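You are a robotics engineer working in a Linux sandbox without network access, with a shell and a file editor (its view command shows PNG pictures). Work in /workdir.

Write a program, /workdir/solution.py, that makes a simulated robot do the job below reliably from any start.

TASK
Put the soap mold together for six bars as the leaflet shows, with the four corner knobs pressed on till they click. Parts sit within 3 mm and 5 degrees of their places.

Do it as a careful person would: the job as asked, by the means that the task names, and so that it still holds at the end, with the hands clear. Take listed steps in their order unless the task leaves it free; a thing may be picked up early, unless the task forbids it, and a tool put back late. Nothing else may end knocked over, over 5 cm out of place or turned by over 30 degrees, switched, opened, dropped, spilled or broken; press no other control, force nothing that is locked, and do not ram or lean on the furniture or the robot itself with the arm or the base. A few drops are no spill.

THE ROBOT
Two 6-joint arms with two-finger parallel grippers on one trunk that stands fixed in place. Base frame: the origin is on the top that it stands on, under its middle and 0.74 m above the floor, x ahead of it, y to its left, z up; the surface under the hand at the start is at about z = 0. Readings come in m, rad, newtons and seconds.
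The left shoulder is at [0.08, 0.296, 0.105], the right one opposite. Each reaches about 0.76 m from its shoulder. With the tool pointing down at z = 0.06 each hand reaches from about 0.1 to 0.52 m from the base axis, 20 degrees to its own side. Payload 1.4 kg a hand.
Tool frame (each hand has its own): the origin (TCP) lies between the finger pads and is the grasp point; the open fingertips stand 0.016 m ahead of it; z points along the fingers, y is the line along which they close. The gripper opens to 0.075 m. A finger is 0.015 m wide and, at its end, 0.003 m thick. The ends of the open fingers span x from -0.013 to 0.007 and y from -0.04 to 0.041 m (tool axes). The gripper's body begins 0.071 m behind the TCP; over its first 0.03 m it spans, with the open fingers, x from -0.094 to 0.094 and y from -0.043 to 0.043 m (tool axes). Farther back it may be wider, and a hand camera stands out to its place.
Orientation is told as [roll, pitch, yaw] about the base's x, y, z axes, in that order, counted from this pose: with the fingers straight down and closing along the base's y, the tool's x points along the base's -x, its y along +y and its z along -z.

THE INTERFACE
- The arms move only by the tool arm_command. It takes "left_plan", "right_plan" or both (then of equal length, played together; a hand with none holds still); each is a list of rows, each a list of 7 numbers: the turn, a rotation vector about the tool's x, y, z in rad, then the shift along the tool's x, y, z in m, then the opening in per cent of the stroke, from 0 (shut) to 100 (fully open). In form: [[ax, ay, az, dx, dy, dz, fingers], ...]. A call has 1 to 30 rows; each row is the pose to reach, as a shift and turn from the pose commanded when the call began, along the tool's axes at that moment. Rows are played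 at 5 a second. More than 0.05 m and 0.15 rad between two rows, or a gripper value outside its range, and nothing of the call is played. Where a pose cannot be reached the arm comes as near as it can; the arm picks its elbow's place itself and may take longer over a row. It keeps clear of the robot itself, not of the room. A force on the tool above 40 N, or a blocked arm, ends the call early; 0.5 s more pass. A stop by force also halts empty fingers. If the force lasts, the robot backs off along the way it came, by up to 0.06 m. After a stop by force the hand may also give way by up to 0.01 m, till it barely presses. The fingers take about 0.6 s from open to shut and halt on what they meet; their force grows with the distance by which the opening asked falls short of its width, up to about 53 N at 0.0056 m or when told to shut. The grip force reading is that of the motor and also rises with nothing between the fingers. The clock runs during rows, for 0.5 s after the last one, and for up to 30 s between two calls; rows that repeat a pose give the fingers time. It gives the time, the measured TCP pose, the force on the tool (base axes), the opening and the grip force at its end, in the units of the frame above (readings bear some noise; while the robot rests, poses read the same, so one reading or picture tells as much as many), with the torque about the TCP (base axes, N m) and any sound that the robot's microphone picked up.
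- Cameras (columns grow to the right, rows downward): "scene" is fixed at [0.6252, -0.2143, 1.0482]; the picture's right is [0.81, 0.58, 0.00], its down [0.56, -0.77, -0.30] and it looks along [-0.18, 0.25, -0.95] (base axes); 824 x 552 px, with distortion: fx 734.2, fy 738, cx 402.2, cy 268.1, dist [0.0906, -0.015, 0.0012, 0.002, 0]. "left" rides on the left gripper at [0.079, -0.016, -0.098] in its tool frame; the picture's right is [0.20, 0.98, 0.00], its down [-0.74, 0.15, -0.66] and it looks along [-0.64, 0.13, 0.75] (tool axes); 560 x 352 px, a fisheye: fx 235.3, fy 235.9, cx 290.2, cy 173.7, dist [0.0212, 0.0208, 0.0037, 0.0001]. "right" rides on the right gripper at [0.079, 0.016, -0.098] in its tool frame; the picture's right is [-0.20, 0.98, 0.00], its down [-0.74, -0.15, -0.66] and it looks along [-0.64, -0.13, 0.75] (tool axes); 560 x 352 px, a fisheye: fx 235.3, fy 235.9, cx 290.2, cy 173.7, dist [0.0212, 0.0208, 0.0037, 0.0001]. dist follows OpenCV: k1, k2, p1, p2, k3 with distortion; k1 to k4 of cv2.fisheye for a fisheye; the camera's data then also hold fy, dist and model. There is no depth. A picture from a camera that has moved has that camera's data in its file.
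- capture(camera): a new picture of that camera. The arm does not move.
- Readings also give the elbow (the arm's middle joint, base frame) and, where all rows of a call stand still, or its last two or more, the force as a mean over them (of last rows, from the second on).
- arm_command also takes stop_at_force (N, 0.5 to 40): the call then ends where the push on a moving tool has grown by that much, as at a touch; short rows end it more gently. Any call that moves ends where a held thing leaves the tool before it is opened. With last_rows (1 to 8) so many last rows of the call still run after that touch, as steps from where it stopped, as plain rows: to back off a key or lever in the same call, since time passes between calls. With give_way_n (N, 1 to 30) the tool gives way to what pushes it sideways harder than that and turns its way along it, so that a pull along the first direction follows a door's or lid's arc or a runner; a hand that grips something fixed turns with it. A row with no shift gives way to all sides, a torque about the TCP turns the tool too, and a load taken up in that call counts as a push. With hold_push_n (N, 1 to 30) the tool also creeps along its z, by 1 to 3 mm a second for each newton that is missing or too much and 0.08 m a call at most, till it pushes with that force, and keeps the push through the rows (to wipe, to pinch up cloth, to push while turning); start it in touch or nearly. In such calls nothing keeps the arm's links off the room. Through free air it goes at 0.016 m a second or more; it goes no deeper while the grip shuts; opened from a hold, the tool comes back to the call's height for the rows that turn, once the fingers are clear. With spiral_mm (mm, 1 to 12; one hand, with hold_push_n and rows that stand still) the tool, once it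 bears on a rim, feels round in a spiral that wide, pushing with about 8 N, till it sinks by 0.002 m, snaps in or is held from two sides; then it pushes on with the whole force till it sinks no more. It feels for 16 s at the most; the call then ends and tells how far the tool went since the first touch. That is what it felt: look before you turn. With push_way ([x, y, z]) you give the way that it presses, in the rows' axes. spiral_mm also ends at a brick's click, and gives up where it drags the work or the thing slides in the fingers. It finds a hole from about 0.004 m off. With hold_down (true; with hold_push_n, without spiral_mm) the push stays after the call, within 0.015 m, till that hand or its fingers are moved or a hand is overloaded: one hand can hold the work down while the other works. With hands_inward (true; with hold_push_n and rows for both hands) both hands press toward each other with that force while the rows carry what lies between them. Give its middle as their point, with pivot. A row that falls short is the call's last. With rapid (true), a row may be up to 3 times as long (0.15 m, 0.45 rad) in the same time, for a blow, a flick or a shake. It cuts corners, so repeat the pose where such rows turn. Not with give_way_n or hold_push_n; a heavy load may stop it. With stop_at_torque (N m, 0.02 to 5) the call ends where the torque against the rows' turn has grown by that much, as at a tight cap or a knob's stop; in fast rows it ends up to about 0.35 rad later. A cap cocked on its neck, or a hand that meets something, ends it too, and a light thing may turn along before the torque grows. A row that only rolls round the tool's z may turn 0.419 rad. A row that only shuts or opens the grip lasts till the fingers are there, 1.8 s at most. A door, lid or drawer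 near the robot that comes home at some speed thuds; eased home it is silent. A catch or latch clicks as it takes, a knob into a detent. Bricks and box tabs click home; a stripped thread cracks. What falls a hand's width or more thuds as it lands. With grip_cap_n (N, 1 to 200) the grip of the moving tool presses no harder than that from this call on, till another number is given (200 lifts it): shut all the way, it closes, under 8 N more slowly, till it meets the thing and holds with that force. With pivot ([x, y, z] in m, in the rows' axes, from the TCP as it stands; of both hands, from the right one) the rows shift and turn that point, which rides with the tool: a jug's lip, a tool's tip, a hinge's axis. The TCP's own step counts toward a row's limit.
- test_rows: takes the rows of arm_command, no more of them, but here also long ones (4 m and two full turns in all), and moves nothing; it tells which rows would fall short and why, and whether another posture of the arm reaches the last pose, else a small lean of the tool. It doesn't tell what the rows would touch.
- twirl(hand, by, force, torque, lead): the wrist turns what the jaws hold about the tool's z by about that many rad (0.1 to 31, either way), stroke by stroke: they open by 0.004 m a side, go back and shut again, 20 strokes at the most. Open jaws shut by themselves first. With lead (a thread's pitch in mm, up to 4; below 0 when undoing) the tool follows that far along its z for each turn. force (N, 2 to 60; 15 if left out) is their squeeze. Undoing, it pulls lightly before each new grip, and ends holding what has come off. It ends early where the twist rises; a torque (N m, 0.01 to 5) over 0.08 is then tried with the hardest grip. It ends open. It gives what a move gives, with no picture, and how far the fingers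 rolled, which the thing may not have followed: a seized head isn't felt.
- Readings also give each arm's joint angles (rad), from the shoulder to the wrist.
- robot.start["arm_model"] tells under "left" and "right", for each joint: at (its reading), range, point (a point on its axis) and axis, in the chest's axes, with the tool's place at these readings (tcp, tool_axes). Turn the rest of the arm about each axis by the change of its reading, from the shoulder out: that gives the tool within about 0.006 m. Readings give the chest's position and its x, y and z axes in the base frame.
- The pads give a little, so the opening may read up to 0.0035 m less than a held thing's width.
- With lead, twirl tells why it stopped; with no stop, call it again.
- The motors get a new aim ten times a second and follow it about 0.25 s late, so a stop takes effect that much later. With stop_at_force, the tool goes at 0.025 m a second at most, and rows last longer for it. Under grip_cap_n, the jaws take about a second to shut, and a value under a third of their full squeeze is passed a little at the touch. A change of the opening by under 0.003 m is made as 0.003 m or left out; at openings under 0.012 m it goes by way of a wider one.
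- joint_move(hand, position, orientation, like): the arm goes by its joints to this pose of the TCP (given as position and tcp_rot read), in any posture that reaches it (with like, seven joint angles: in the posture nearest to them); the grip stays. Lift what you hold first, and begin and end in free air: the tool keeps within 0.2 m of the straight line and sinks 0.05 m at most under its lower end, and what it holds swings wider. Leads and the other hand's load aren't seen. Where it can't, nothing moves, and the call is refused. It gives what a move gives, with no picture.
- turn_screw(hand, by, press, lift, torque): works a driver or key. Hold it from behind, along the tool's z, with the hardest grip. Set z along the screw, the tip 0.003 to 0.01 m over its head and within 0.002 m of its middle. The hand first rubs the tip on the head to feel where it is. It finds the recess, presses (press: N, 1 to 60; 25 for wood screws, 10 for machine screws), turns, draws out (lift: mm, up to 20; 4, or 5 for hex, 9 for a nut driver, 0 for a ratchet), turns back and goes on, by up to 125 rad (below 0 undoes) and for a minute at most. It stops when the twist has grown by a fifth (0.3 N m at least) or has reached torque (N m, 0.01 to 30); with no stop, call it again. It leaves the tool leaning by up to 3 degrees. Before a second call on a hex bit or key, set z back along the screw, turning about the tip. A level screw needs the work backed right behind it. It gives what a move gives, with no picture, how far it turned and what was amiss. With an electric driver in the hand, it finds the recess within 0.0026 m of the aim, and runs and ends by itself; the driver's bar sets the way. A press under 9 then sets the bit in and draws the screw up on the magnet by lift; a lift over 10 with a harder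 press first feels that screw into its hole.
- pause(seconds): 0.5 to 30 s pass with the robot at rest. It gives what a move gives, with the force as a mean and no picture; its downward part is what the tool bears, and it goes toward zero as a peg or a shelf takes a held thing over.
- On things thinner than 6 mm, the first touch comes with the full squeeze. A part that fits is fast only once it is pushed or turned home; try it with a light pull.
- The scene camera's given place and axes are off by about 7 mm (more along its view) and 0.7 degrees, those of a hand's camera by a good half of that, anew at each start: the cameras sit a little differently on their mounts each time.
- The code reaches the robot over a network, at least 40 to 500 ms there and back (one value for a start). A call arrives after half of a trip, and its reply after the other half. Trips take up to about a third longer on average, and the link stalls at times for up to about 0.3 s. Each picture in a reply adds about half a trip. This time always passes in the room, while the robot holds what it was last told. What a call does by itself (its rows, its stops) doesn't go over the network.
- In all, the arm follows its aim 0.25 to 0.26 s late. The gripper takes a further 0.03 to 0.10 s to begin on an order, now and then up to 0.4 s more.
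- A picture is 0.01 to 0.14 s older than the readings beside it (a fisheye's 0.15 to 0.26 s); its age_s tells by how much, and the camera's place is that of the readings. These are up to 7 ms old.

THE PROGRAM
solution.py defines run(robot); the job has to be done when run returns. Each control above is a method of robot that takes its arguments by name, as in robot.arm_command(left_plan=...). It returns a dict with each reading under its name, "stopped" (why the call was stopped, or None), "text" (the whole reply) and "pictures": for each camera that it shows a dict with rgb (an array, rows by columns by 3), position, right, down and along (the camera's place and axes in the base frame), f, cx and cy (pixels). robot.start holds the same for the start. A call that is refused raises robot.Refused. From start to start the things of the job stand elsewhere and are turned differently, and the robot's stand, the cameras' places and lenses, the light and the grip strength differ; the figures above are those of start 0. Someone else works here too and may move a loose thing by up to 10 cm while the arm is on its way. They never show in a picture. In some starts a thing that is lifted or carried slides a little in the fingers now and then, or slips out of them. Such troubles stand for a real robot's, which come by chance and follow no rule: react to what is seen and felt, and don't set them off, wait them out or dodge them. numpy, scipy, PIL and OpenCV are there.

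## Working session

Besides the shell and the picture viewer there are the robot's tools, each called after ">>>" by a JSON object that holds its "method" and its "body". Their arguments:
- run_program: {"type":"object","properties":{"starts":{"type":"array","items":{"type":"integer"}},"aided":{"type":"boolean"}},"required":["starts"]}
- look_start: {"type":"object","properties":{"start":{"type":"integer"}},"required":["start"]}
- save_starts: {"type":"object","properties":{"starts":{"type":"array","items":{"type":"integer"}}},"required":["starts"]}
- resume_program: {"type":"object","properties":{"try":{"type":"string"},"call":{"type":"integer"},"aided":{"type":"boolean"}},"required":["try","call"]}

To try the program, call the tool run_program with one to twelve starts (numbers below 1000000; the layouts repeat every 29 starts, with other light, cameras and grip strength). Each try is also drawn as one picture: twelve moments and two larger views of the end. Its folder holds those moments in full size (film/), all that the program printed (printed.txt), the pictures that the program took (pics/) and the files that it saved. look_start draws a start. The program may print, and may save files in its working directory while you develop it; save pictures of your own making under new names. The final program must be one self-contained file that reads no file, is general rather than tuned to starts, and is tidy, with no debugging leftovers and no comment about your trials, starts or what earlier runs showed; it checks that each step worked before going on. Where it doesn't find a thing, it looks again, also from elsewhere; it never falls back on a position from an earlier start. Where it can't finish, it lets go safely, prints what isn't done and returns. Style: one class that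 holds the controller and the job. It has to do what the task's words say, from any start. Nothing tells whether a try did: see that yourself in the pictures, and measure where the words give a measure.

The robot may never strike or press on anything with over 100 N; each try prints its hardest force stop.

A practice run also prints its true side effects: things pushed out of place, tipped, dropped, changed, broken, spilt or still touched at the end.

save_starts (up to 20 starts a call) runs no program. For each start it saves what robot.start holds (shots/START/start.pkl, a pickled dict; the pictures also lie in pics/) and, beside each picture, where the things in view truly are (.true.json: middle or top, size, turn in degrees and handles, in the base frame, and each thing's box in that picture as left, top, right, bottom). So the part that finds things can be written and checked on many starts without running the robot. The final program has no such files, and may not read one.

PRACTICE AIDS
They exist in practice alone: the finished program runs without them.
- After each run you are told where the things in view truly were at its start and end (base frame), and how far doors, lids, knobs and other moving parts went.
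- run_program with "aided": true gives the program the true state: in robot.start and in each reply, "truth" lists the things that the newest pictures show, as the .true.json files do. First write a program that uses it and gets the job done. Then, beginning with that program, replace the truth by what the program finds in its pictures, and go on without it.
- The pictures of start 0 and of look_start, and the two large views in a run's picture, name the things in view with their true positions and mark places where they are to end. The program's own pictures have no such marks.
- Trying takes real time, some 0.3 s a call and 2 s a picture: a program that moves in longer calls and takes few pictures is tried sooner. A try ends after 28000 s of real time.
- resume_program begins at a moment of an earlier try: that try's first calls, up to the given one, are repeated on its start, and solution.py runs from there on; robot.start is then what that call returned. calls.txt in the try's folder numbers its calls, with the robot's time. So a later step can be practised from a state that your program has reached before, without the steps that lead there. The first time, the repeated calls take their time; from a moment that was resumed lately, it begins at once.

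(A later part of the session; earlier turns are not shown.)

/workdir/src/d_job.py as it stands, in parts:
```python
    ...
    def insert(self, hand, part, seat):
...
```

```bash
cd /workdir; cat dev/lib.py; cat dev/sumry.sh; cat dev/ex6.py; cat dev/r5.py; ls runs; sed -n 190,260p runs/017_start12/log.txt | cut -c1-220
```

```text
import sys,os,glob,pickle,json,time,cv2,numpy as np
sys.path.insert(0,'/workdir/dev')
np.set_printoptions(precision=3,suppress=True,linewidth=170)
src=''.join(open(f).read() for f in sorted(glob.glob('/workdir/src/[a-e]_*.py')))
open('/tmp/sol.py','w').write(src)
exec(compile(src,'/tmp/sol.py','exec'))
from mont import mont
class Fake:
    def __init__(s,n): s.start=pickle.load(open(f'/workdir/shots/{n}/start.pkl','rb'));s.true=json.load(open(f'/workdir/shots/{n}/pics/000_scene.true.json'))['things']
    def capture(s,camera): return {'pictures':s.start['pictures']}
def overlay(m,pic,names,s=2):
    im=cv2.resize(np.uint8(pic.rgb[:,:,::-1]),None,fx=s,fy=s,interpolation=cv2.INTER_CUBIC)
    for k,n in enumerate(names):
        p,st=m.outline(pic,n)
        if len(p):
            for u in m.imaged(pic,n,p,st).pixels: cv2.circle(im,(int((u[0]+.5)*s),int((u[1]+.5)*s)),1 if s>1.5 else 0,[(0,0,255),(255,0,0),(0,255,255),(255,0,255)][k%4],-1)
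    return im
def replay(run,n):
    """the assembler as it was before the picture of call n was matched"""
    d=glob.glob(f'/workdir/runs/{run:03d}_*' if isinstance(run,int) else f'/workdir/runs/{run}')[0]
    m=MoldAssembler.__new__(MoldAssembler);m.__dict__.update(pickle.load(open(f'{d}/state_{n:03d}.pkl','rb')))
    for k,f in m.frames.items():
        s=f.shape; f.shape=None if s is None else {'P':PLATES,'S':SHAPES,'K':{0:KNOB}}[s[0]][s[1]]
    cam,lens,names=pickle.load(open(f'{d}/pic_{n:03d}.pkl','rb'))
    return m,develop(cam,lens),names
def relcov(m,a,b,pt):
    (A,ta),(B,tb)=m.locate(a),m.locate(b);t=ta-tb;p=carry(A,np.array([pt]))[0]
    J=B[:3,:3].T@(t[3:]+np.cross(t[:3].T,p).T);return np.sqrt(np.diag(J@m.cov@J.T))
def log(*a): print(*a)
#!/bin/bash
# usage: sumry.sh RUN
for d in /workdir/runs/$1_*; do
  echo "== $(basename $d) $(tail -1 $d/printed.txt | cut -c1-150) | $(tail -1 $d/log.txt | cut -c1-60)"
  echo "   tows $(grep -c '^> tow_base' $d/log.txt) pulls $(grep -c '^> pull_board' $d/log.txt) pushes $(grep -c '^> push_board' $d/log.txt) lays $(grep -c '^> lay_down' $d/log.txt) sways $(grep -c 'down [1-4]' $d/log.txt) press $(grep pressed $d/log.txt | awk '{printf "%s%s ",$2,($3=="True"?"":"!")}') ends $(grep '^   end' $d/log.txt | sed 's/.* \(-\?[0-9.]*\) *\]/\1/' | tr '\n' ' ')"
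  grep -n -E "!!|#[0-9]+ (arm|joint).*(stopped|reach|thud|left|slip)" $d/log.txt | cut -c1-190 | head -8
done
def run(robot):
    m = resumed(robot, '014_start0', 22)
    m.survey()
    hand = 'left'
    m.opening[hand] = 100
    def grip(tilt): return shift(-0.104, 0.04, BOARD_TOP) @ pointing(0, tilt * DEG) @ shift(-7 * MM, 0, -16 * MM)
    for F in (8, 14, 20):
        B = m.pose('long board')
        tilt = next(t for t in range(20, 60, 2) if m.hover_ease(hand, B @ grip(t), 0.02) > 0.06)
        g = grip(tilt)
        log('F', F, 'tilt', tilt, 'clear', m.clearance(hand, joints_for(hand, B @ g), OPEN, ['long board']))
        m.travel(hand, shift(z=0.02) @ B @ g)
        m.look(hand, 'long board')
        m.steer(hand, shift(z=0.008) @ m.pose('long board') @ g)
        m.look(hand, 'long board')
        log('before', true_of(m, 'board'))
        T = m.pose('long board') @ g
        m.glide(hand, T, 0.004)
        def pushing(T, force):
            j = m.aim(hand, T)
            return j + windup(hand, j, carry(T, np.array([[7 * MM, 0, 16 * MM]]))[0], force)
        m.follow(hand, np.array([pushing(T, [0, 0, -f]) for f in np.linspace(0, F, 8)]), 0.02, 3)
        log('pressed', m.pose(hand)[:3, 3] - T[:3, 3], m.reading['left_force'], m.reading['text'][-200:] if 'short' in m.reading['text'] else '')
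        for k in range(1, 5):
            m.follow(hand, pushing(shift(-0.02 * k) @ T, [0, 0, -F])[None], 0.008, 3)
            m.snap(hand)
            log(k, m.pose(hand)[:3, 3] - T[:3, 3], m.reading['left_force'], true_of(m, 'board'))
        m.follow(hand, np.array([pushing(m.pose(hand), [0, 0, -f]) for f in np.linspace(F, 0, 6)]), 0.02, 2)
        m.rise(hand, 0.04)
        m.survey()
        log('after', true_of(m, 'long'), true_of(m, 'board'))
from lib import *
import ast,re
def traced(run,n):
    for l in open(f'/workdir/runs/{run}/trace.txt'):
        w=l.split()
        if int(w[0])==n:
            p,r,f=[ast.literal_eval(x) for x in re.findall(r'\[.*?\]',l)]
            T=shift(*p);T[:3,:3]=Rotation.from_euler('xyz',r).as_matrix();return w[2],T@DOWN
if __name__=='__main__':
  for n in (474,476,477,492,506,520):
    try: hand,T=traced('014_start3',n)
    except TypeError: continue
    j=joints_for(hand,T);mid,rad=arm_balls(hand,j,0.046)
    trunk=norm(mid[:,:2],axis=1)-rad-0.05
    o=np.argsort(trunk)[:3]
    print(n,hand,T[:3,3],j,[(int(i),round(trunk[i],3),mid[i].round(3).tolist()) for i in o])
003_start2
004_start2
005_start22
006_start30
007_start1
008_start1
009_start13
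010_start14
011_start2
012_start0
012_start2
013_start0
013_start13
013_start2
013_start4
013_start9
014_start0
014_start13
014_start19
014_start22
014_start27
014_start3
014_start4
014_start9
015_start0
016_start0
016_start12
016_start13
016_start19
016_start28
016_start9
017_start0
017_start12
017_start13
017_start19
017_start22
017_start25
017_start27
017_start28
017_start3
017_start9
   aligned [-0.  -0.2 -0.1  0.3 -0.2 54.3]
   down 0 [-0.  -0.2 -0.1  0.1  0.4 45.1]
   down 0 [-0.  -0.2 -0.1  0.1 -0.1 35. ]
   down 0 [-0.  -0.2 -0.1 -0.4  0.  25.3]
   down 0 [-0.1 -0.3 -0.1  0.2 -0.3 15.7]
   down 0 [-0.  -0.2 -0.1  0.3  0.   6.3]
   down 0 [-0.2 -0.6 -0.2  1.8 -0.6  1.1]
  #243 t=499 right camera: cross_divider_2=0.90/90 base=0.73/401 long_wall_0=0.79/66 long_wall_1=0.83/230 long_divider_2=0.81/173 short_wall_0=0.79/48 short_wall_1=0.72/50
   end cross divider 2 [ 0.1  0.2 -0.2 -0.  -0.1  0.9]
> survey #243 t=499 []
  #245 t=505 scene: base=0.92/290 long_wall_0=0.88/99 long_wall_1=0.94/97 long_divider_2=0.94/109 short_wall_0=0.90/56 short_wall_1=0.92/63 cross_divider_2=0.83/71
  #245 t=505 scene: long_board=0.86/385
  #245 t=505 scene: short_board=0.85/408 cross_divider_3=0.64/67
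  #245 t=505 scene: leaflet=0.90/132
   at base [ 0.444 -0.198] 119 | long board [0.625 0.078] -3 | short board [0.225 0.093] -2 knobs 4
> fit_plate #245 t=505 ['cross divider']
> reach_for #245 t=505 ['right', 'cross divider 3', 0.034, 0.055]
  look failed ('cross divider 3',)
!! mishap the cross divider 3 is not where it was expected
    ~~~~~~~~~^^^^^^^^^^^^^^^^^^^^^^^           ~~~~~~~~~~^^^^^^^^^^^^^^^^^^^^^^^^^^^
> withdraw #249 t=514 ['left']
> withdraw #249 t=514 ['right']
> survey #252 t=521 []
  #254 t=527 scene: base=0.92/291 long_wall_0=0.89/99 long_wall_1=0.95/97 long_divider_2=0.95/109 short_wall_0=0.88/56 short_wall_1=0.92/63 cross_divider_2=0.83/71
  #254 t=527 scene: long_board=0.85/385
  #254 t=527 scene: short_board=0.85/410 cross_divider_3=0.63/66
  #254 t=527 scene: leaflet=0.92/132
   at base [ 0.444 -0.198] 120 | long board [0.625 0.078] -3 | short board [0.225 0.093] -2 knobs 4
> fit_plate #254 t=527 ['cross divider']
> reach_for #254 t=527 ['right', 'cross divider 3', 0.034, 0.055]
  #256 t=535 right camera: cross_divider_3=0.49/152 short_board=0.66/450 long_board=0.80/188
  look failed ('cross divider 3',)
!! mishap the cross divider 3 is not where it was expected
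    ~~~~~~~~~^^^^^^^^^^^^           ~~~~~~~~~~^^^^^^^^^^^^^^^^^^^^^^^^^^^
> withdraw #260 t=538 ['left']
> withdraw #260 t=538 ['right']
> survey #263 t=545 []
  #265 t=551 scene: base=0.92/291 long_wall_0=0.89/99 long_wall_1=0.95/97 long_divider_2=0.95/111 short_wall_0=0.90/56 short_wall_1=0.92/63 cross_divider_2=0.84/71
  #265 t=551 scene: long_board=0.86/385
  #265 t=551 scene: short_board=0.85/410 cross_divider_3=0.64/67
  #265 t=551 scene: leaflet=0.91/132
   at base [ 0.444 -0.198] 120 | long board [0.625 0.078] -3 | short board [0.225 0.093] -2 knobs 4
> fit_plate #265 t=551 ['cross divider']
> reach_for #265 t=551 ['right', 'cross divider 3', 0.034, 0.055]
  look failed ('cross divider 3',)
!! mishap the cross divider 3 is not where it was expected
    ~~~~~~~~~^^^^^^^^^^^^^^^^^^^^^^^           ~~~~~~~~~~^^^^^^^^^^^^^^^^^^^^^^^^^^^
> withdraw #270 t=561 ['left']
> withdraw #270 t=561 ['right']
> survey #273 t=568 []
  #275 t=575 scene: base=0.92/291 long_wall_0=0.90/99 long_wall_1=0.95/97 long_divider_2=0.95/111 short_wall_0=0.89/56 short_wall_1=0.92/63 cross_divider_2=0.82/71
  #275 t=575 scene: long_board=0.86/385
  #275 t=575 scene: short_board=0.85/410 cross_divider_3=0.64/67
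  #275 t=575 scene: leaflet=0.91/132
   at base [ 0.444 -0.198] 120 | long board [0.625 0.078] -3 | short board [0.225 0.093] -2 knobs 4
> fit_plate #275 t=575 ['cross divider']
> reach_for #275 t=575 ['right', 'cross divider 3', 0.034, 0.055]
  look failed ('cross divider 3',)
!! mishap the cross divider 3 is not where it was expected
    ~~~~~~~~~^^^^^^^^^^^^^^^^^^^^^^^           ~~~~~~~~~~^^^^^^^^^^^^^^^^^^^^^^^^^^^
> withdraw #280 t=585 ['left']
> withdraw #280 t=585 ['right']
> survey #283 t=592 []
  #285 t=598 scene: base=0.93/291 long_wall_0=0.89/99 long_wall_1=0.95/97 long_divider_2=0.96/111 short_wall_0=0.89/56 short_wall_1=0.92/63 cross_divider_2=0.81/70
  #285 t=598 scene: long_board=0.85/385
  #285 t=598 scene: short_board=0.85/410 cross_divider_3=0.64/67
  #285 t=598 scene: leaflet=0.91/132
   at base [ 0.444 -0.198] 120 | long board [0.625 0.078] -3 | short board [0.225 0.093] -2 knobs 4
> fit_plate #285 t=598 ['cross divider']
> reach_for #285 t=598 ['right', 'cross divider 3', 0.034, 0.055]
  #287 t=607 right camera: cross_divider_3=0.50/148 short_board=0.66/446 long_board=0.79/191
```

```bash
cd /workdir; ls runs/017_start12/m*; grep -n "" runs/017_start12/truth.txt | grep -E "^[0-9]+:(254|256|258) " | cut -c1-1200; grep "cross_divider_3" runs/017_start12/log.txt | cut -c1-200 | head -20
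```

```text
runs/017_start12/m248_scene.jpg
runs/017_start12/m249_right.jpg
runs/017_start12/m259_scene.jpg
runs/017_start12/m260_right.jpg
runs/017_start12/m269_scene.jpg
runs/017_start12/m270_right.jpg
runs/017_start12/m279_scene.jpg
runs/017_start12/m280_right.jpg
runs/017_start12/m290_scene.jpg
runs/017_start12/m291_right.jpg
runs/017_start12/m300_scene.jpg
runs/017_start12/m301_right.jpg
58:254 scene soap mold base [0.443, -0.194, 0.042] 120.0 0 | long mold wall [0.493, -0.166, 0.047] -60.0 0 | short mold wall [0.399, -0.116, 0.047] 30.0 0 | cross divider [0.429, -0.169, 0.057] 30.0 0 | long mold wall [0.395, -0.221, 0.047] -60.0 0 | short mold wall [0.49, -0.272, 0.047] 30.0 0 | cross divider [0.305, 0.137, 0.045] 89.0 4 | long divider [0.444, -0.194, 0.047] -60.0 0 | corner knob [0.116, 0.089, 0.019] 108.0 0 | corner knob [0.203, 0.058, 0.019] -160.0 0 | corner knob [0.094, 0.176, 0.009] 24.0 0 | corner knob [0.307, 0.027, 0.019] -1.0 0 | soap mold leaflet [0.502, 0.343, 0.133] -3.0 0 | parts board [0.222, 0.092, 0.012] -1.0 0
59:256 right soap mold base [0.443, -0.194, 0.042] 120.0 0 | long mold wall [0.493, -0.166, 0.047] -60.0 0 | short mold wall [0.399, -0.116, 0.047] 30.0 0 | cross divider [0.429, -0.169, 0.057] 30.0 0 | long mold wall [0.395, -0.221, 0.047] -60.0 0 | short mold wall [0.49, -0.272, 0.047] 30.0 0 | cross divider [0.305, 0.137, 0.045] 89.0 4 | long divider [0.444, -0.194, 0.047] -60.0 0 | corner knob [0.116, 0.089, 0.019] 108.0 0 | corner knob [0.203, 0.058, 0.019] -160.0 0 | corner knob [0.094, 0.176, 0.009] 24.0 0 | corner knob [0.307, 0.027, 0.019] -1.0 0 | parts board [0.222, 0.092, 0.012] -1.0 0 | soap mold leaflet [0.502, 0.343, 0.133] -3.0 0 | parts board [0.621, 0.083, 0.012] -2.0 0
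60:258 right soap mold base [0.443, -0.194, 0.042] 120.0 0 | long mold wall [0.493, -0.166, 0.047] -60.0 0 | short mold wall [0.399, -0.116, 0.047] 30.0 0 | cross divider [0.429, -0.169, 0.057] 30.0 0 | long mold wall [0.395, -0.221, 0.047] -60.0 0 | short mold wall [0.49, -0.272, 0.047] 30.0 0 | cross divider [0.305, 0.137, 0.045] 89.0 4 | long divider [0.444, -0.194, 0.047] -60.0 0 | corner knob [0.116, 0.089, 0.019] 108.0 0 | corner knob [0.203, 0.058, 0.019] -160.0 0 | corner knob [0.094, 0.176, 0.009] 24.0 0 | corner knob [0.307, 0.027, 0.019] -1.0 0 | parts board [0.222, 0.092, 0.012] -1.0 0 | soap mold leaflet [0.502, 0.343, 0.133] -3.0 0 | parts board [0.621, 0.083, 0.012] -2.0 0
  #7 t=11 scene: short_board=0.85/348 short_wall_0=0.93/63 short_wall_1=0.93/62 cross_divider_2=0.90/69 cross_divider_3=0.89/66
  #22 t=56 scene: short_board=0.86/340 short_wall_0=0.93/63 short_wall_1=0.90/62 cross_divider_2=0.90/69 cross_divider_3=0.90/66
  #49 t=111 scene: short_board=0.86/343 short_wall_0=0.94/63 short_wall_1=0.89/62 cross_divider_2=0.89/69 cross_divider_3=0.89/66
  #88 t=194 scene: short_board=0.86/340 short_wall_0=0.94/63 short_wall_1=0.90/62 cross_divider_2=0.88/69 cross_divider_3=0.91/66
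  #122 t=262 scene: short_board=0.86/340 short_wall_0=0.94/63 short_wall_1=0.89/62 cross_divider_2=0.89/69 cross_divider_3=0.90/66
  #124 t=270 right camera: short_wall_0=0.83/125 short_board=0.67/242 short_wall_1=0.85/105 cross_divider_2=0.78/152 cross_divider_3=0.75/110 long_board=0.85/54 long_divider_2=0.69/47
  #126 t=273 right camera: short_wall_0=0.83/129 short_board=0.70/245 short_wall_1=0.88/118 cross_divider_2=0.79/165 cross_divider_3=0.75/101
  #151 t=320 scene: short_board=0.85/365 short_wall_1=0.91/62 cross_divider_2=0.89/69 cross_divider_3=0.88/66
  #153 t=329 right camera: short_wall_1=0.82/119 short_board=0.63/334 cross_divider_2=0.81/145 cross_divider_3=0.77/157 long_board=0.81/74 long_divider_2=0.69/71
  #155 t=331 right camera: short_wall_1=0.83/132 short_board=0.63/372 cross_divider_2=0.80/146 cross_divider_3=0.76/150
  #184 t=384 scene: short_board=0.85/388 cross_divider_2=0.89/69 cross_divider_3=0.88/66
  #216 t=446 scene: short_board=0.85/389 cross_divider_2=0.88/69 cross_divider_3=0.88/67
  #218 t=454 right camera: cross_divider_2=0.77/152 short_board=0.65/415 cross_divider_3=0.83/124 long_board=0.82/138
  #220 t=457 right camera: cross_divider_2=0.76/156 short_board=0.62/452 cross_divider_3=0.84/119
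  #245 t=505 scene: short_board=0.85/408 cross_divider_3=0.64/67
  #254 t=527 scene: short_board=0.85/410 cross_divider_3=0.63/66
  #256 t=535 right camera: cross_divider_3=0.49/152 short_board=0.66/450 long_board=0.80/188
  #265 t=551 scene: short_board=0.85/410 cross_divider_3=0.64/67
  #275 t=575 scene: short_board=0.85/410 cross_divider_3=0.64/67
  #285 t=598 scene: short_board=0.85/410 cross_divider_3=0.64/67
```

View /workdir/runs/017_start12/o256.jpg

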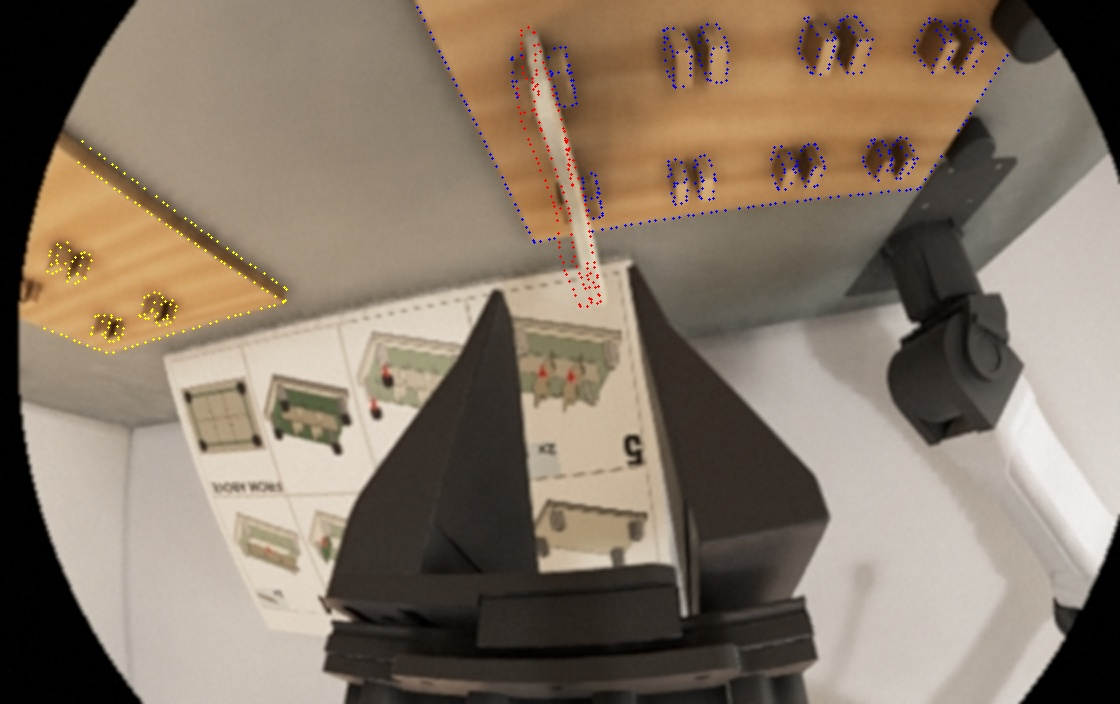

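```bash
cd /workdir; sed -n 160,240p runs/017_start28/log.txt | cut -c1-200; ls runs/017_start28/m*
```

```text
  #195 t=454 right camera: short_wall_1=0.77/60 base=0.79/301 long_wall_0=0.88/136 long_wall_1=0.92/157 short_wall_0=0.92/65
   end short wall 1 [-0.4  0.  -0.2  0.  -0.1 -0.6]
> survey #195 t=454 []
  #197 t=460 scene: base=0.84/285 long_wall_0=0.90/71 long_wall_1=0.89/72 short_wall_0=0.83/43 short_wall_1=0.90/34
  #197 t=460 scene: long_board=0.83/284 long_divider_2=0.95/92
  #197 t=460 scene: short_board=0.86/265 cross_divider_2=0.89/56 cross_divider_3=0.94/54
  #197 t=460 scene: leaflet=0.90/178
   at base [ 0.439 -0.176] 116 | long board [0.619 0.096] 1 | short board [0.236 0.091] -1 knobs 4
> fit_plate #197 t=460 ['long divider']
> reach_for #197 t=460 ['left', 'long divider 2', 0.034, 0.055]
  #199 t=466 left camera: long_divider_2=0.79/153 long_board=0.73/336
  #201 t=469 left camera: long_divider_2=0.82/164 long_board=0.74/355
     reach miss [-0.3 -0.3  0.1]
> insert #207 t=481 ['left', 'long divider 2']
  look failed ('base',)
!! mishap the long divider 2 is not where it was expected
    ~~~~~~~~~^^^^^^^^^^^^^^           ~~~~~~~~~~^^^^^^^^^^^^^^^^^^^^^^^^^^^
> withdraw #211 t=488 ['left']
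> withdraw #213 t=494 ['right']
> survey #213 t=494 []
  #215 t=499 scene: base=0.85/285 long_wall_0=0.90/71 long_wall_1=0.88/72 short_wall_0=0.81/43 short_wall_1=0.91/34
  #215 t=499 scene: long_board=0.84/301
  #215 t=499 scene: short_board=0.86/266 cross_divider_2=0.89/56 cross_divider_3=0.92/54
  #215 t=499 scene: leaflet=0.90/173
   at base [ 0.439 -0.176] 116 | long board [0.619 0.097] 1 | short board [0.236 0.092] -1 knobs 4
> insert #215 t=499 ['left', 'long divider 2']
     slip gain 10.2
  #217 t=508 left camera: base=0.82/285 long_divider_2=0.60/107 long_wall_0=0.90/90 long_wall_1=0.90/96 short_wall_0=0.90/128 short_wall_1=0.51/35
     slip gain 2.4
  #220 t=513 left camera: base=0.82/320 long_divider_2=0.56/108 long_wall_0=0.91/106 long_wall_1=0.88/116 short_wall_0=0.92/129 short_wall_1=0.72/30
   aligned [-0.   0.3  0.1  0.   0.7 51.5]
   down 0 [ 0.3 -1.4  0.   4.2  1.6 47.6]
   down 0 [ 0.5 -1.7 -0.   5.8  1.6 47.5]
     slip gain 2.6
  #227 t=529 left camera: base=0.82/360 long_divider_2=0.54/106 long_wall_0=0.90/106 long_wall_1=0.87/110 short_wall_0=0.93/144 short_wall_1=0.71/39
   down 1 [ 0.2 -0.6  0.   2.4  0.8 47.5]
     slip gain 6.1
  #230 t=539 left camera: base=0.83/369 long_divider_2=0.64/106 long_wall_0=0.92/106 long_wall_1=0.89/108 short_wall_0=0.87/146 short_wall_1=0.67/38
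   down 2 [ 0.2 -0.4 -0.2  1.7  0.5 44.9]
   down 0 [ 0.3 -1.7 -0.2  6.6 -0.4 42.7]
     slip gain 5.1
  #234 t=551 left camera: base=0.84/373 long_divider_2=0.71/108 long_wall_0=0.89/105 long_wall_1=0.90/106 short_wall_0=0.89/149 short_wall_1=0.76/33
   down 1 [-0.5  0.5  0.2 -0.3  0.4 39. ]
   down 0 [ 0.  -1.8 -0.   4.4 -0.3 40.8]
     slip gain 4.2
  #238 t=563 left camera: base=0.83/381 long_divider_2=0.72/114 long_wall_0=0.92/104 long_wall_1=0.90/104 short_wall_0=0.92/138 short_wall_1=0.78/32
   down 1 [-1.5  2.4  0.4 -3.6  0.6 35.1]
   down 0 [ 0.1 -2.1  0.   4.1  0.1 40.9]
     slip gain 3.8
  #242 t=577 left camera: base=0.81/389 long_divider_2=0.64/109 long_wall_0=0.91/97 long_wall_1=0.89/97 short_wall_0=0.93/136 short_wall_1=0.75/36
   down 1 [ 0.3  0.6 -0.  -4.6  0.4 37.4]
   down 0 [ 0.4 -1.7 -0.   3.1  0.2 39.9]
     slip gain 2.1
  #246 t=589 left camera: base=0.81/388 long_divider_2=0.67/108 long_wall_0=0.93/102 long_wall_1=0.88/98 short_wall_0=0.91/140 short_wall_1=0.73/34
   down 1 [ 0.4  1.1  0.  -3.3  0.2 36.2]
   down 0 [ 0.6 -1.6 -0.1  4.5  0.7 39. ]
     slip gain 3.9
  #250 t=601 left camera: base=0.82/396 long_divider_2=0.65/103 long_wall_0=0.93/100 long_wall_1=0.88/97 short_wall_0=0.90/143 short_wall_1=0.75/36
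   down 1 [ 0.3  0.6 -0.1 -2.9  0.4 36.8]
     slip gain 3.6
  #253 t=611 left camera: base=0.83/398 long_divider_2=0.62/105 long_wall_0=0.92/103 long_wall_1=0.90/100 short_wall_0=0.83/149 short_wall_1=0.79/39
   down 2 [ 0.2 -0.4 -0.1  1.4  0.9 37.3]
     slip gain 2.9
  #256 t=621 left camera: base=0.84/398 long_divider_2=0.64/111 long_wall_0=0.93/103 long_wall_1=0.88/100 short_wall_0=0.88/148 short_wall_1=0.74/40
   down 3 [ 0.5 -0.3 -0.1  1.6  1.4 37.4]
  #259 t=626 left camera: base=0.82/325 long_divider_2=0.55/112 long_wall_0=0.89/104 long_wall_1=0.88/107 short_wall_0=0.89/131 short_wall_1=0.76/43
   aligned [-0.   0.1  0.   0.1  0.2 45. ]
   down 0 [ 0.1 -0.1 -0.   0.7  0.2 37.4]
   down 0 [ 0.4 -1.   0.1  2.9  0.6 38. ]
  #266 t=642 left camera: base=0.83/396 long_divider_2=0.66/103 long_wall_0=0.92/99 long_wall_1=0.87/97 short_wall_0=0.92/141 short_wall_1=0.77/37
   down 1 [ 0.2  0.4 -0.  -2.9  0.5 37. ]
     slip gain 2.7
  #269 t=652 left camera: base=0.83/385 long_divider_2=0.64/104 long_wall_0=0.92/99 long_wall_1=0.87/97 short_wall_0=0.87/141 short_wall_1=0.74/39
   down 2 [ 0.1  0.3  0.  -2.1  1.6 37. ]
     slip gain 2.9
  #272 t=662 left camera: base=0.81/384 long_divider_2=0.65/100 long_wall_0=0.92/98 long_wall_1=0.90/97 short_wall_0=0.91/142 short_wall_1=0.75/38
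   down 3 [ 0.4  0.2  0.5 -2.6  2.  37.2]
  #275 t=667 left camera: base=0.82/298 long_divider_2=0.57/108 long_wall_0=0.91/105 long_wall_1=0.88/112 short_wall_0=0.91/128 short_wall_1=0.71/43
   aligned [ 0.1  0.2  0.1  0.4  0.5 41.3]
   down 0 [ 0.4 -0.8  0.1  2.4  0.7 37.8]
   down 0 [ 0.4 -1.2  0.1  2.9  1.3 38.3]
runs/017_start28/m210_scene.jpg
runs/017_start28/m211_left.jpg
runs/017_start28/m305_scene.jpg
runs/017_start28/m306_left.jpg
runs/017_start28/m378_scene.jpg
runs/017_start28/m379_left.jpg
runs/017_start28/m454_scene.jpg
runs/017_start28/m455_left.jpg
runs/017_start28/m527_scene.jpg
runs/017_start28/m528_left.jpg
runs/017_start28/m600_scene.jpg
runs/017_start28/m601_left.jpg
```

View /workdir/runs/017_start28/m211_left.jpg

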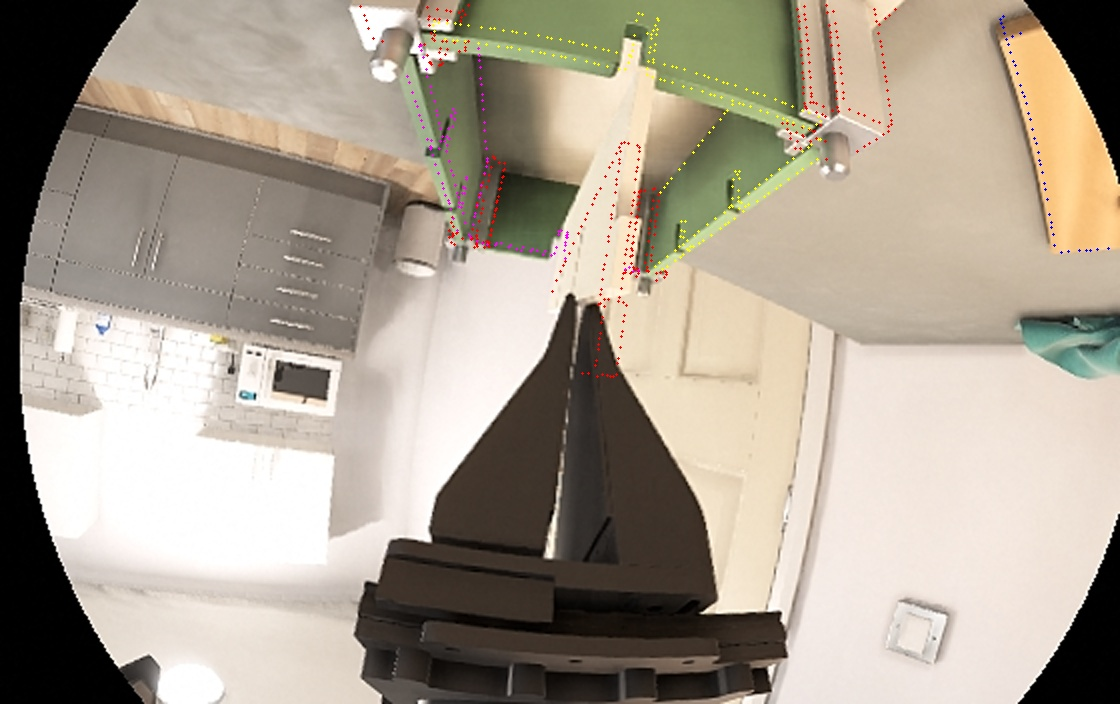

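```bash
cd /workdir; grep -E "^(199|201|209|210|211|215|217|220|227|253|305|306) " runs/017_start28/truth.txt | grep -o -E "^[0-9]+ [a-z]+|long divider[^|]*|soap mold base[^|]*" | tr '\n' ' ' | sed 's/ \([0-9][0-9][0-9] [a-z]\)/\n\1/g'; echo; sed -n '/^20[0-9] /p;/^21[0-9] /p' runs/017_start28/trace.txt
```

```text
199 left soap mold base [0.434, -0.175, 0.042] 116.0 0  long divider [0.614, 0.172, 0.035] 1.0 0 
201 left soap mold base [0.434, -0.175, 0.042] 116.0 0  long divider [0.614, 0.172, 0.035] 1.0 0 
209 left soap mold base [0.434, -0.175, 0.042] 116.0 0  long divider [0.431, -0.164, 0.09] -64.0 7 
210 scene soap mold base [0.434, -0.175, 0.042] 116.0 0  long divider [0.431, -0.164, 0.09] -64.0 7 
211 left soap mold base [0.434, -0.175, 0.042] 116.0 0  long divider [0.431, -0.164, 0.09] -64.0 7 
215 scene soap mold base [0.434, -0.175, 0.042] 116.0 0  long divider [0.295, 0.244, 0.326] -14.0 3 
217 left soap mold base [0.434, -0.175, 0.042] 116.0 0  long divider [0.429, -0.165, 0.093] -64.0 7 
220 left soap mold base [0.434, -0.175, 0.042] 116.0 0  long divider [0.43, -0.169, 0.077] -65.0 16 
227 left soap mold base [0.434, -0.175, 0.042] 116.0 0  long divider [0.432, -0.173, 0.069] -65.0 14 
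253 left soap mold base [0.434, -0.175, 0.042] 116.0 0  long divider [0.432, -0.172, 0.066] -65.0 11 
305 scene soap mold base [0.434, -0.175, 0.042] 116.0 0  long divider [0.43, -0.168, 0.066] -65.0 12 
306 left soap mold base [0.434, -0.175, 0.042] 116.0 0  long divider [0.43, -0.168, 0.066] -65.0 12  
200 469.2 left [0.5666, 0.1694, 0.0838] [0.025, -0.785, 0.018] [0.7, 0.7, 1.0] 0.0341
202 472.1 left [0.5676, 0.1698, 0.0567] [0.028, -0.777, 0.016] [1.1, -0.5, 0.7] 0.0341
203 473.4 left [0.567, 0.1692, 0.0503] [0.03, -0.777, 0.016] [0.0, -0.1, 0.5] 0.0341
204 475.4 left [0.5671, 0.1693, 0.0495] [0.028, -0.777, 0.023] [0.3, 0.1, 0.1] 0.0031
205 476.7 left [0.5672, 0.1698, 0.0496] [0.028, -0.775, 0.022] [0.2, 0.4, -0.3] 0.0031
206 479.0 left [0.5649, 0.1702, 0.0661] [0.035, -0.757, 0.017] [0.8, 0.0, -0.8] 0.0031
207 481.0 left [0.5624, 0.1708, 0.1131] [0.042, -0.742, 0.011] [-0.6, 0.1, -0.6] 0.0031
208 488.0 left [0.4124, -0.1271, 0.1343] [0.007, -0.756, -1.096] [-1.7, 1.8, -0.9] 0.0031
212 492.3 left [0.4119, -0.1259, 0.1325] [0.007, -0.751, -1.094] [1.5, -1.3, 0.1] 0.0031
213 493.9 left [0.4109, -0.1248, 0.1447] [0.005, -0.745, -1.095] [-1.3, 0.3, -1.5] 0.0031
214 499.2 left [0.2522, 0.2593, 0.3579] [0.0, -0.933, -0.213] [1.1, -0.5, -0.7] 0.0031
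216 507.7 left [0.4121, -0.1276, 0.1358] [0.002, -0.766, -1.099] [-1.5, 0.8, 0.0] 0.0031
218 511.6 left [0.4178, -0.1368, 0.1355] [-0.049, -0.625, -1.067] [1.9, -2.0, 0.3] 0.0031
219 512.9 left [0.4169, -0.1369, 0.1272] [-0.052, -0.609, -1.065] [-1.5, 1.5, -1.4] 0.0031
```

```bash
cd /workdir; for d in runs/01[3-7]_*; do echo "$(basename $d): $(grep 'slip gain' $d/log.txt | awk '{if ($3>4) printf "%s ", $3}' | cut -c1-120) | $(grep -c thud $d/log.txt)"; done; cat runs/017_start28/printed.txt | cut -c1-400; ls runs/017_start28 | grep -v -E "^(o|m|pic_|state_)[0-9]"
```

```text
013_start0:  | 0
013_start13: 7.7 5.2 7.3 6.5  | 0
013_start2: 4.8 4.9  | 0
013_start4:  | 0
013_start9:  | 0
014_start0:  | 0
014_start13:  | 0
014_start19:  | 0
014_start22: 9.0  | 0
014_start27:  | 0
014_start3: 7.9 14.6 4.5  | 0
014_start4: 5.9 7.1 4.2 5.3 5.4  | 0
014_start9:  | 0
015_start0:  | 0
016_start0:  | 0
016_start12: 5.0 5.3 10.0 5.2  | 0
016_start13: 6.2  | 0
016_start19: 8.2  | 0
016_start28: 4.1  | 0
016_start9: 5.0  | 0
017_start0: 4.3 5.1 4.5  | 0
017_start12: 5.3 6.4  | 0
017_start13: 4.5  | 0
017_start19: 7.0 4.4 4.4  | 0
017_start22: 5.4  | 0
017_start25:  | 0
017_start27: 4.6 6.5  | 0
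017_start28: 8.2 10.2 6.1 5.1 4.2 4.2  | 0
017_start3:  | 0
017_start9: 5.5  | 0
KeyError: 'too many mishaps'
calls.txt
fail_left.jpg
fail_right.jpg
fail_scene.jpg
film
film.png
log.txt
pics
printed.txt
solution.py
trace.txt
truth.txt
```

```bash
cd /workdir; grep -n -E "^> |!!|arm_command|joint_move|knob plan|pressed|   end|   at " runs/017_start27/log.txt | sed -n '50,140p' | cut -c1-220; ls runs/017_start27/m*
```

```text
222:   end cross divider 3 [ 0.2  0.1 -0.2  0.  -0.1  0.4]
223:> survey #282 t=539 []
228:   at base [ 0.425 -0.145] 122 | long board [0.655 0.09 ] -10 | short board [0.209 0.095] -3 knobs 4
229:> push_board #284 t=544 []
232:> survey #291 t=564 []
237:   at base [ 0.425 -0.145] 122 | long board [0.753 0.083] 1 | short board [0.209 0.096] -3 knobs 4
238:> fit_knob #294 t=574 []
239:> inspect #294 t=574 ['knob 2']
244:   knob plan knob 2 0.25 right [0.316 0.009 0.019] [-0.001 -0.     1.   ]
245:> reach_for #296 t=581 ['right', 'knob 2', 0.046, 0.055]
249:> put_on #304 t=593 ['right', 'knob 2']
255:   #316 arm_command None ['heard: snap']
256:   pressed 16 True [-0.1  0.5 -0.  -1.3 -0.7 -1.3] [0.2, 2.7, 14.9]
258:   end knob 2 [-0.2 -0.2 -0.  -0.3 -0.1  0.6]
259:> survey #320 t=618 []
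264:   at base [ 0.425 -0.145] 122 | long board [0.753 0.082] 1 | short board [0.209 0.095] -2 knobs 3
265:> fit_knob #322 t=622 []
266:> inspect #322 t=622 ['knob 1']
271:   knob plan knob 1 0.22 right [0.108 0.016 0.019] [-0.  0.  1.]
272:> reach_for #324 t=630 ['right', 'knob 1', 0.046, 0.055]
276:> put_on #332 t=641 ['right', 'knob 1']
281:   #345 arm_command None ['heard: snap']
282:   pressed 20 True [-0.4 -0.1 -0.1  0.2 -0.6 -3. ] [4.4, 0.1, 19.5]
284:   end knob 1 [-0.5  0.2 -0.   0.1  0.   0.2]
285:> survey #349 t=669 []
290:   at base [ 0.425 -0.146] 122 | long board [0.753 0.081] 1 | short board [0.209 0.094] -3 knobs 2
291:> fit_knob #351 t=674 []
292:> inspect #351 t=674 ['knob 0']
293:   #352 arm_command stopped in row 12 (left hand): the arm was blocked (forearm on something outside); the commanded pose is now the measured one []
294:!! mishap the left arm was stopped: stopped in row 12 (left hand): the arm was blocked (forearm on something outside); the commanded pose is now the measured one
296:> withdraw #354 t=679 ['left']
297:> withdraw #357 t=683 ['right']
298:> survey #357 t=683 []
303:   at base [ 0.425 -0.146] 122 | long board [0.753 0.082] 1 | short board [0.209 0.094] -3 knobs 2
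304:> fit_knob #360 t=687 []
305:> inspect #360 t=687 ['knob 0']
306:   #361 arm_command stopped in row 14 (left hand): the arm was blocked (forearm on something outside); the commanded pose is now the measured one []
307:!! mishap the left arm was stopped: stopped in row 14 (left hand): the arm was blocked (forearm on something outside); the commanded pose is now the measured one
309:> withdraw #363 t=692 ['left']
310:> withdraw #366 t=697 ['right']
311:> survey #366 t=697 []
316:   at base [ 0.425 -0.146] 122 | long board [0.753 0.082] 1 | short board [0.209 0.094] -3 knobs 2
317:> fit_knob #369 t=701 []
318:> inspect #369 t=701 ['knob 0']
319:   #370 arm_command stopped in row 16 (left hand): the arm was blocked; the commanded pose is now the measured one []
320:!! mishap the left arm was stopped: stopped in row 16 (left hand): the arm was blocked; the commanded pose is now the measured one
322:> withdraw #372 t=707 ['left']
323:> withdraw #375 t=711 ['right']
324:> survey #375 t=711 []
329:   at base [ 0.425 -0.146] 122 | long board [0.753 0.082] 1 | short board [0.209 0.094] -3 knobs 2
330:> fit_knob #378 t=716 []
331:> inspect #378 t=716 ['knob 0']
335:!! mishap the knob 0 is not where it was expected
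337:> withdraw #382 t=725 ['left']
338:> withdraw #382 t=725 ['right']
339:> survey #385 t=732 []
344:   at base [ 0.425 -0.146] 122 | long board [0.753 0.081] 1 | short board [0.209 0.094] -3 knobs 2
345:> fit_knob #387 t=739 []
346:> inspect #387 t=739 ['knob 3']
347:!! mishap the left arm finds no clear way
349:> withdraw #388 t=739 ['left']
350:> withdraw #388 t=739 ['right']
351:> survey #388 t=739 []
356:   at base [ 0.425 -0.146] 122 | long board [0.753 0.081] 1 | short board [0.209 0.094] -3 knobs 2
357:> fit_knob #389 t=739 []
358:> inspect #389 t=739 ['knob 3']
359:!! mishap the left arm finds no clear way
runs/017_start27/m353_scene.jpg
runs/017_start27/m354_left.jpg
runs/017_start27/m362_scene.jpg
runs/017_start27/m363_left.jpg
runs/017_start27/m371_scene.jpg
runs/017_start27/m372_left.jpg
runs/017_start27/m381_scene.jpg
runs/017_start27/m382_right.jpg
runs/017_start27/m388_scene.jpg
runs/017_start27/m390_scene.jpg
```

```bash
cd /workdir; python3 - <<'EOF'
import sys; sys.path.insert(0,'dev')
import cv2,numpy as np
ims=[cv2.imread(f'runs/017_start27/{f}.jpg') for f in ('m353_scene','m371_scene')]
cv2.imwrite('/tmp/a.jpg',np.hstack([i[0:800,100:1100] for i in ims]))
EOF
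grep -E "^(352|355|356|357|361|364|365|366|370|373|374) " runs/017_start27/trace.txt; grep -E "^(351|353|360|362|369|371|377|378|381|387) " runs/017_start27/truth.txt | grep -o -E "^[0-9]+ [a-z]+|corner knob[^|]*|soap mold leaflet[^|]*" | tr '\n' ' ' | sed 's/ \([0-9][0-9][0-9] [a-z]\)/\n\1/g; s/corner knob//g'
```

```text
352 679.1 left [0.1995, 0.1622, 0.2807] [-0.047, -0.702, -0.653] [0.8, 0.4, -2.6] 0.0456
355 680.7 left [0.1995, 0.1621, 0.2808] [-0.047, -0.702, -0.653] [0.1, 0.0, -1.8] 0.0456
356 682.4 left [0.1998, 0.1622, 0.2812] [-0.047, -0.703, -0.653] [-0.6, 1.2, -0.9] 0.0597
357 683.4 left [0.1998, 0.1622, 0.2812] [-0.047, -0.703, -0.653] [-0.7, 0.6, -1.6] 0.0597
361 692.4 left [0.1986, 0.1161, 0.2071] [-0.021, -0.672, -0.944] [0.3, -0.4, -0.8] 0.0456
364 694.0 left [0.1987, 0.1161, 0.207] [-0.021, -0.672, -0.944] [0.5, -0.8, -0.3] 0.0456
365 695.8 left [0.1986, 0.1161, 0.2072] [-0.019, -0.672, -0.948] [0.5, 1.2, -1.3] 0.0597
366 696.9 left [0.1986, 0.116, 0.2072] [-0.019, -0.672, -0.948] [0.5, 0.9, -0.1] 0.0597
370 707.1 left [0.1675, 0.1069, 0.2031] [-0.068, -0.597, -0.897] [-0.7, 0.4, -0.7] 0.0456
373 708.7 left [0.1675, 0.1069, 0.2031] [-0.066, -0.597, -0.897] [0.1, 0.7, -1.6] 0.0456
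374 710.3 left [0.168, 0.1066, 0.2034] [-0.067, -0.599, -0.895] [0.5, 0.0, -1.3] 0.0597
351 scene  [0.206, 0.223, 0.014] 170.0 27   [0.439, -0.251, 0.081] 10.0 0   [0.098, 0.101, 0.015] 70.0 38   [0.342, -0.099, 0.081] 135.0 0  soap mold leaflet [0.516, 0.349, 0.133] -1.0 0
353 scene  [0.206, 0.223, 0.014] 170.0 27   [0.439, -0.251, 0.081] 10.0 0   [0.098, 0.101, 0.015] 70.0 38   [0.342, -0.099, 0.081] 135.0 0  soap mold leaflet [0.516, 0.349, 0.133] -1.0 0
360 scene  [0.206, 0.223, 0.014] 170.0 27   [0.439, -0.251, 0.081] 10.0 0   [0.098, 0.101, 0.015] 70.0 38   [0.342, -0.099, 0.081] 135.0 0  soap mold leaflet [0.516, 0.349, 0.133] -1.0 0
362 scene  [0.206, 0.223, 0.014] 170.0 27   [0.439, -0.251, 0.081] 10.0 0   [0.098, 0.101, 0.015] 70.0 38   [0.342, -0.099, 0.081] 135.0 0  soap mold leaflet [0.516, 0.349, 0.133] -1.0 0
369 scene  [0.206, 0.223, 0.014] 170.0 27   [0.439, -0.251, 0.081] 10.0 0   [0.098, 0.101, 0.015] 70.0 38   [0.342, -0.099, 0.081] 135.0 0  soap mold leaflet [0.516, 0.349, 0.133] -1.0 0
371 scene  [0.206, 0.223, 0.014] 170.0 27   [0.439, -0.251, 0.081] 10.0 0   [0.098, 0.101, 0.015] 70.0 38   [0.342, -0.099, 0.081] 135.0 0  soap mold leaflet [0.516, 0.349, 0.133] -1.0 0
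378 scene  [0.206, 0.223, 0.014] 170.0 27   [0.439, -0.251, 0.081] 10.0 0   [0.098, 0.101, 0.015] 70.0 38   [0.342, -0.099, 0.081] 135.0 0  soap mold leaflet [0.516, 0.349, 0.133] -1.0 0
381 scene  [0.206, 0.223, 0.014] 170.0 27   [0.439, -0.251, 0.081] 10.0 0   [-0.001, 0.109, 0.009] 62.0 0   [0.342, -0.099, 0.081] 135.0 0  soap mold leaflet [0.516, 0.349, 0.133] -1.0 0
387 scene  [0.206, 0.223, 0.014] 170.0 27   [0.439, -0.251, 0.081] 10.0 0   [-0.001, 0.109, 0.009] 62.0 0   [0.342, -0.099, 0.081] 135.0 0  soap mold leaflet [0.516, 0.349, 0.133] -1.0 0 
```

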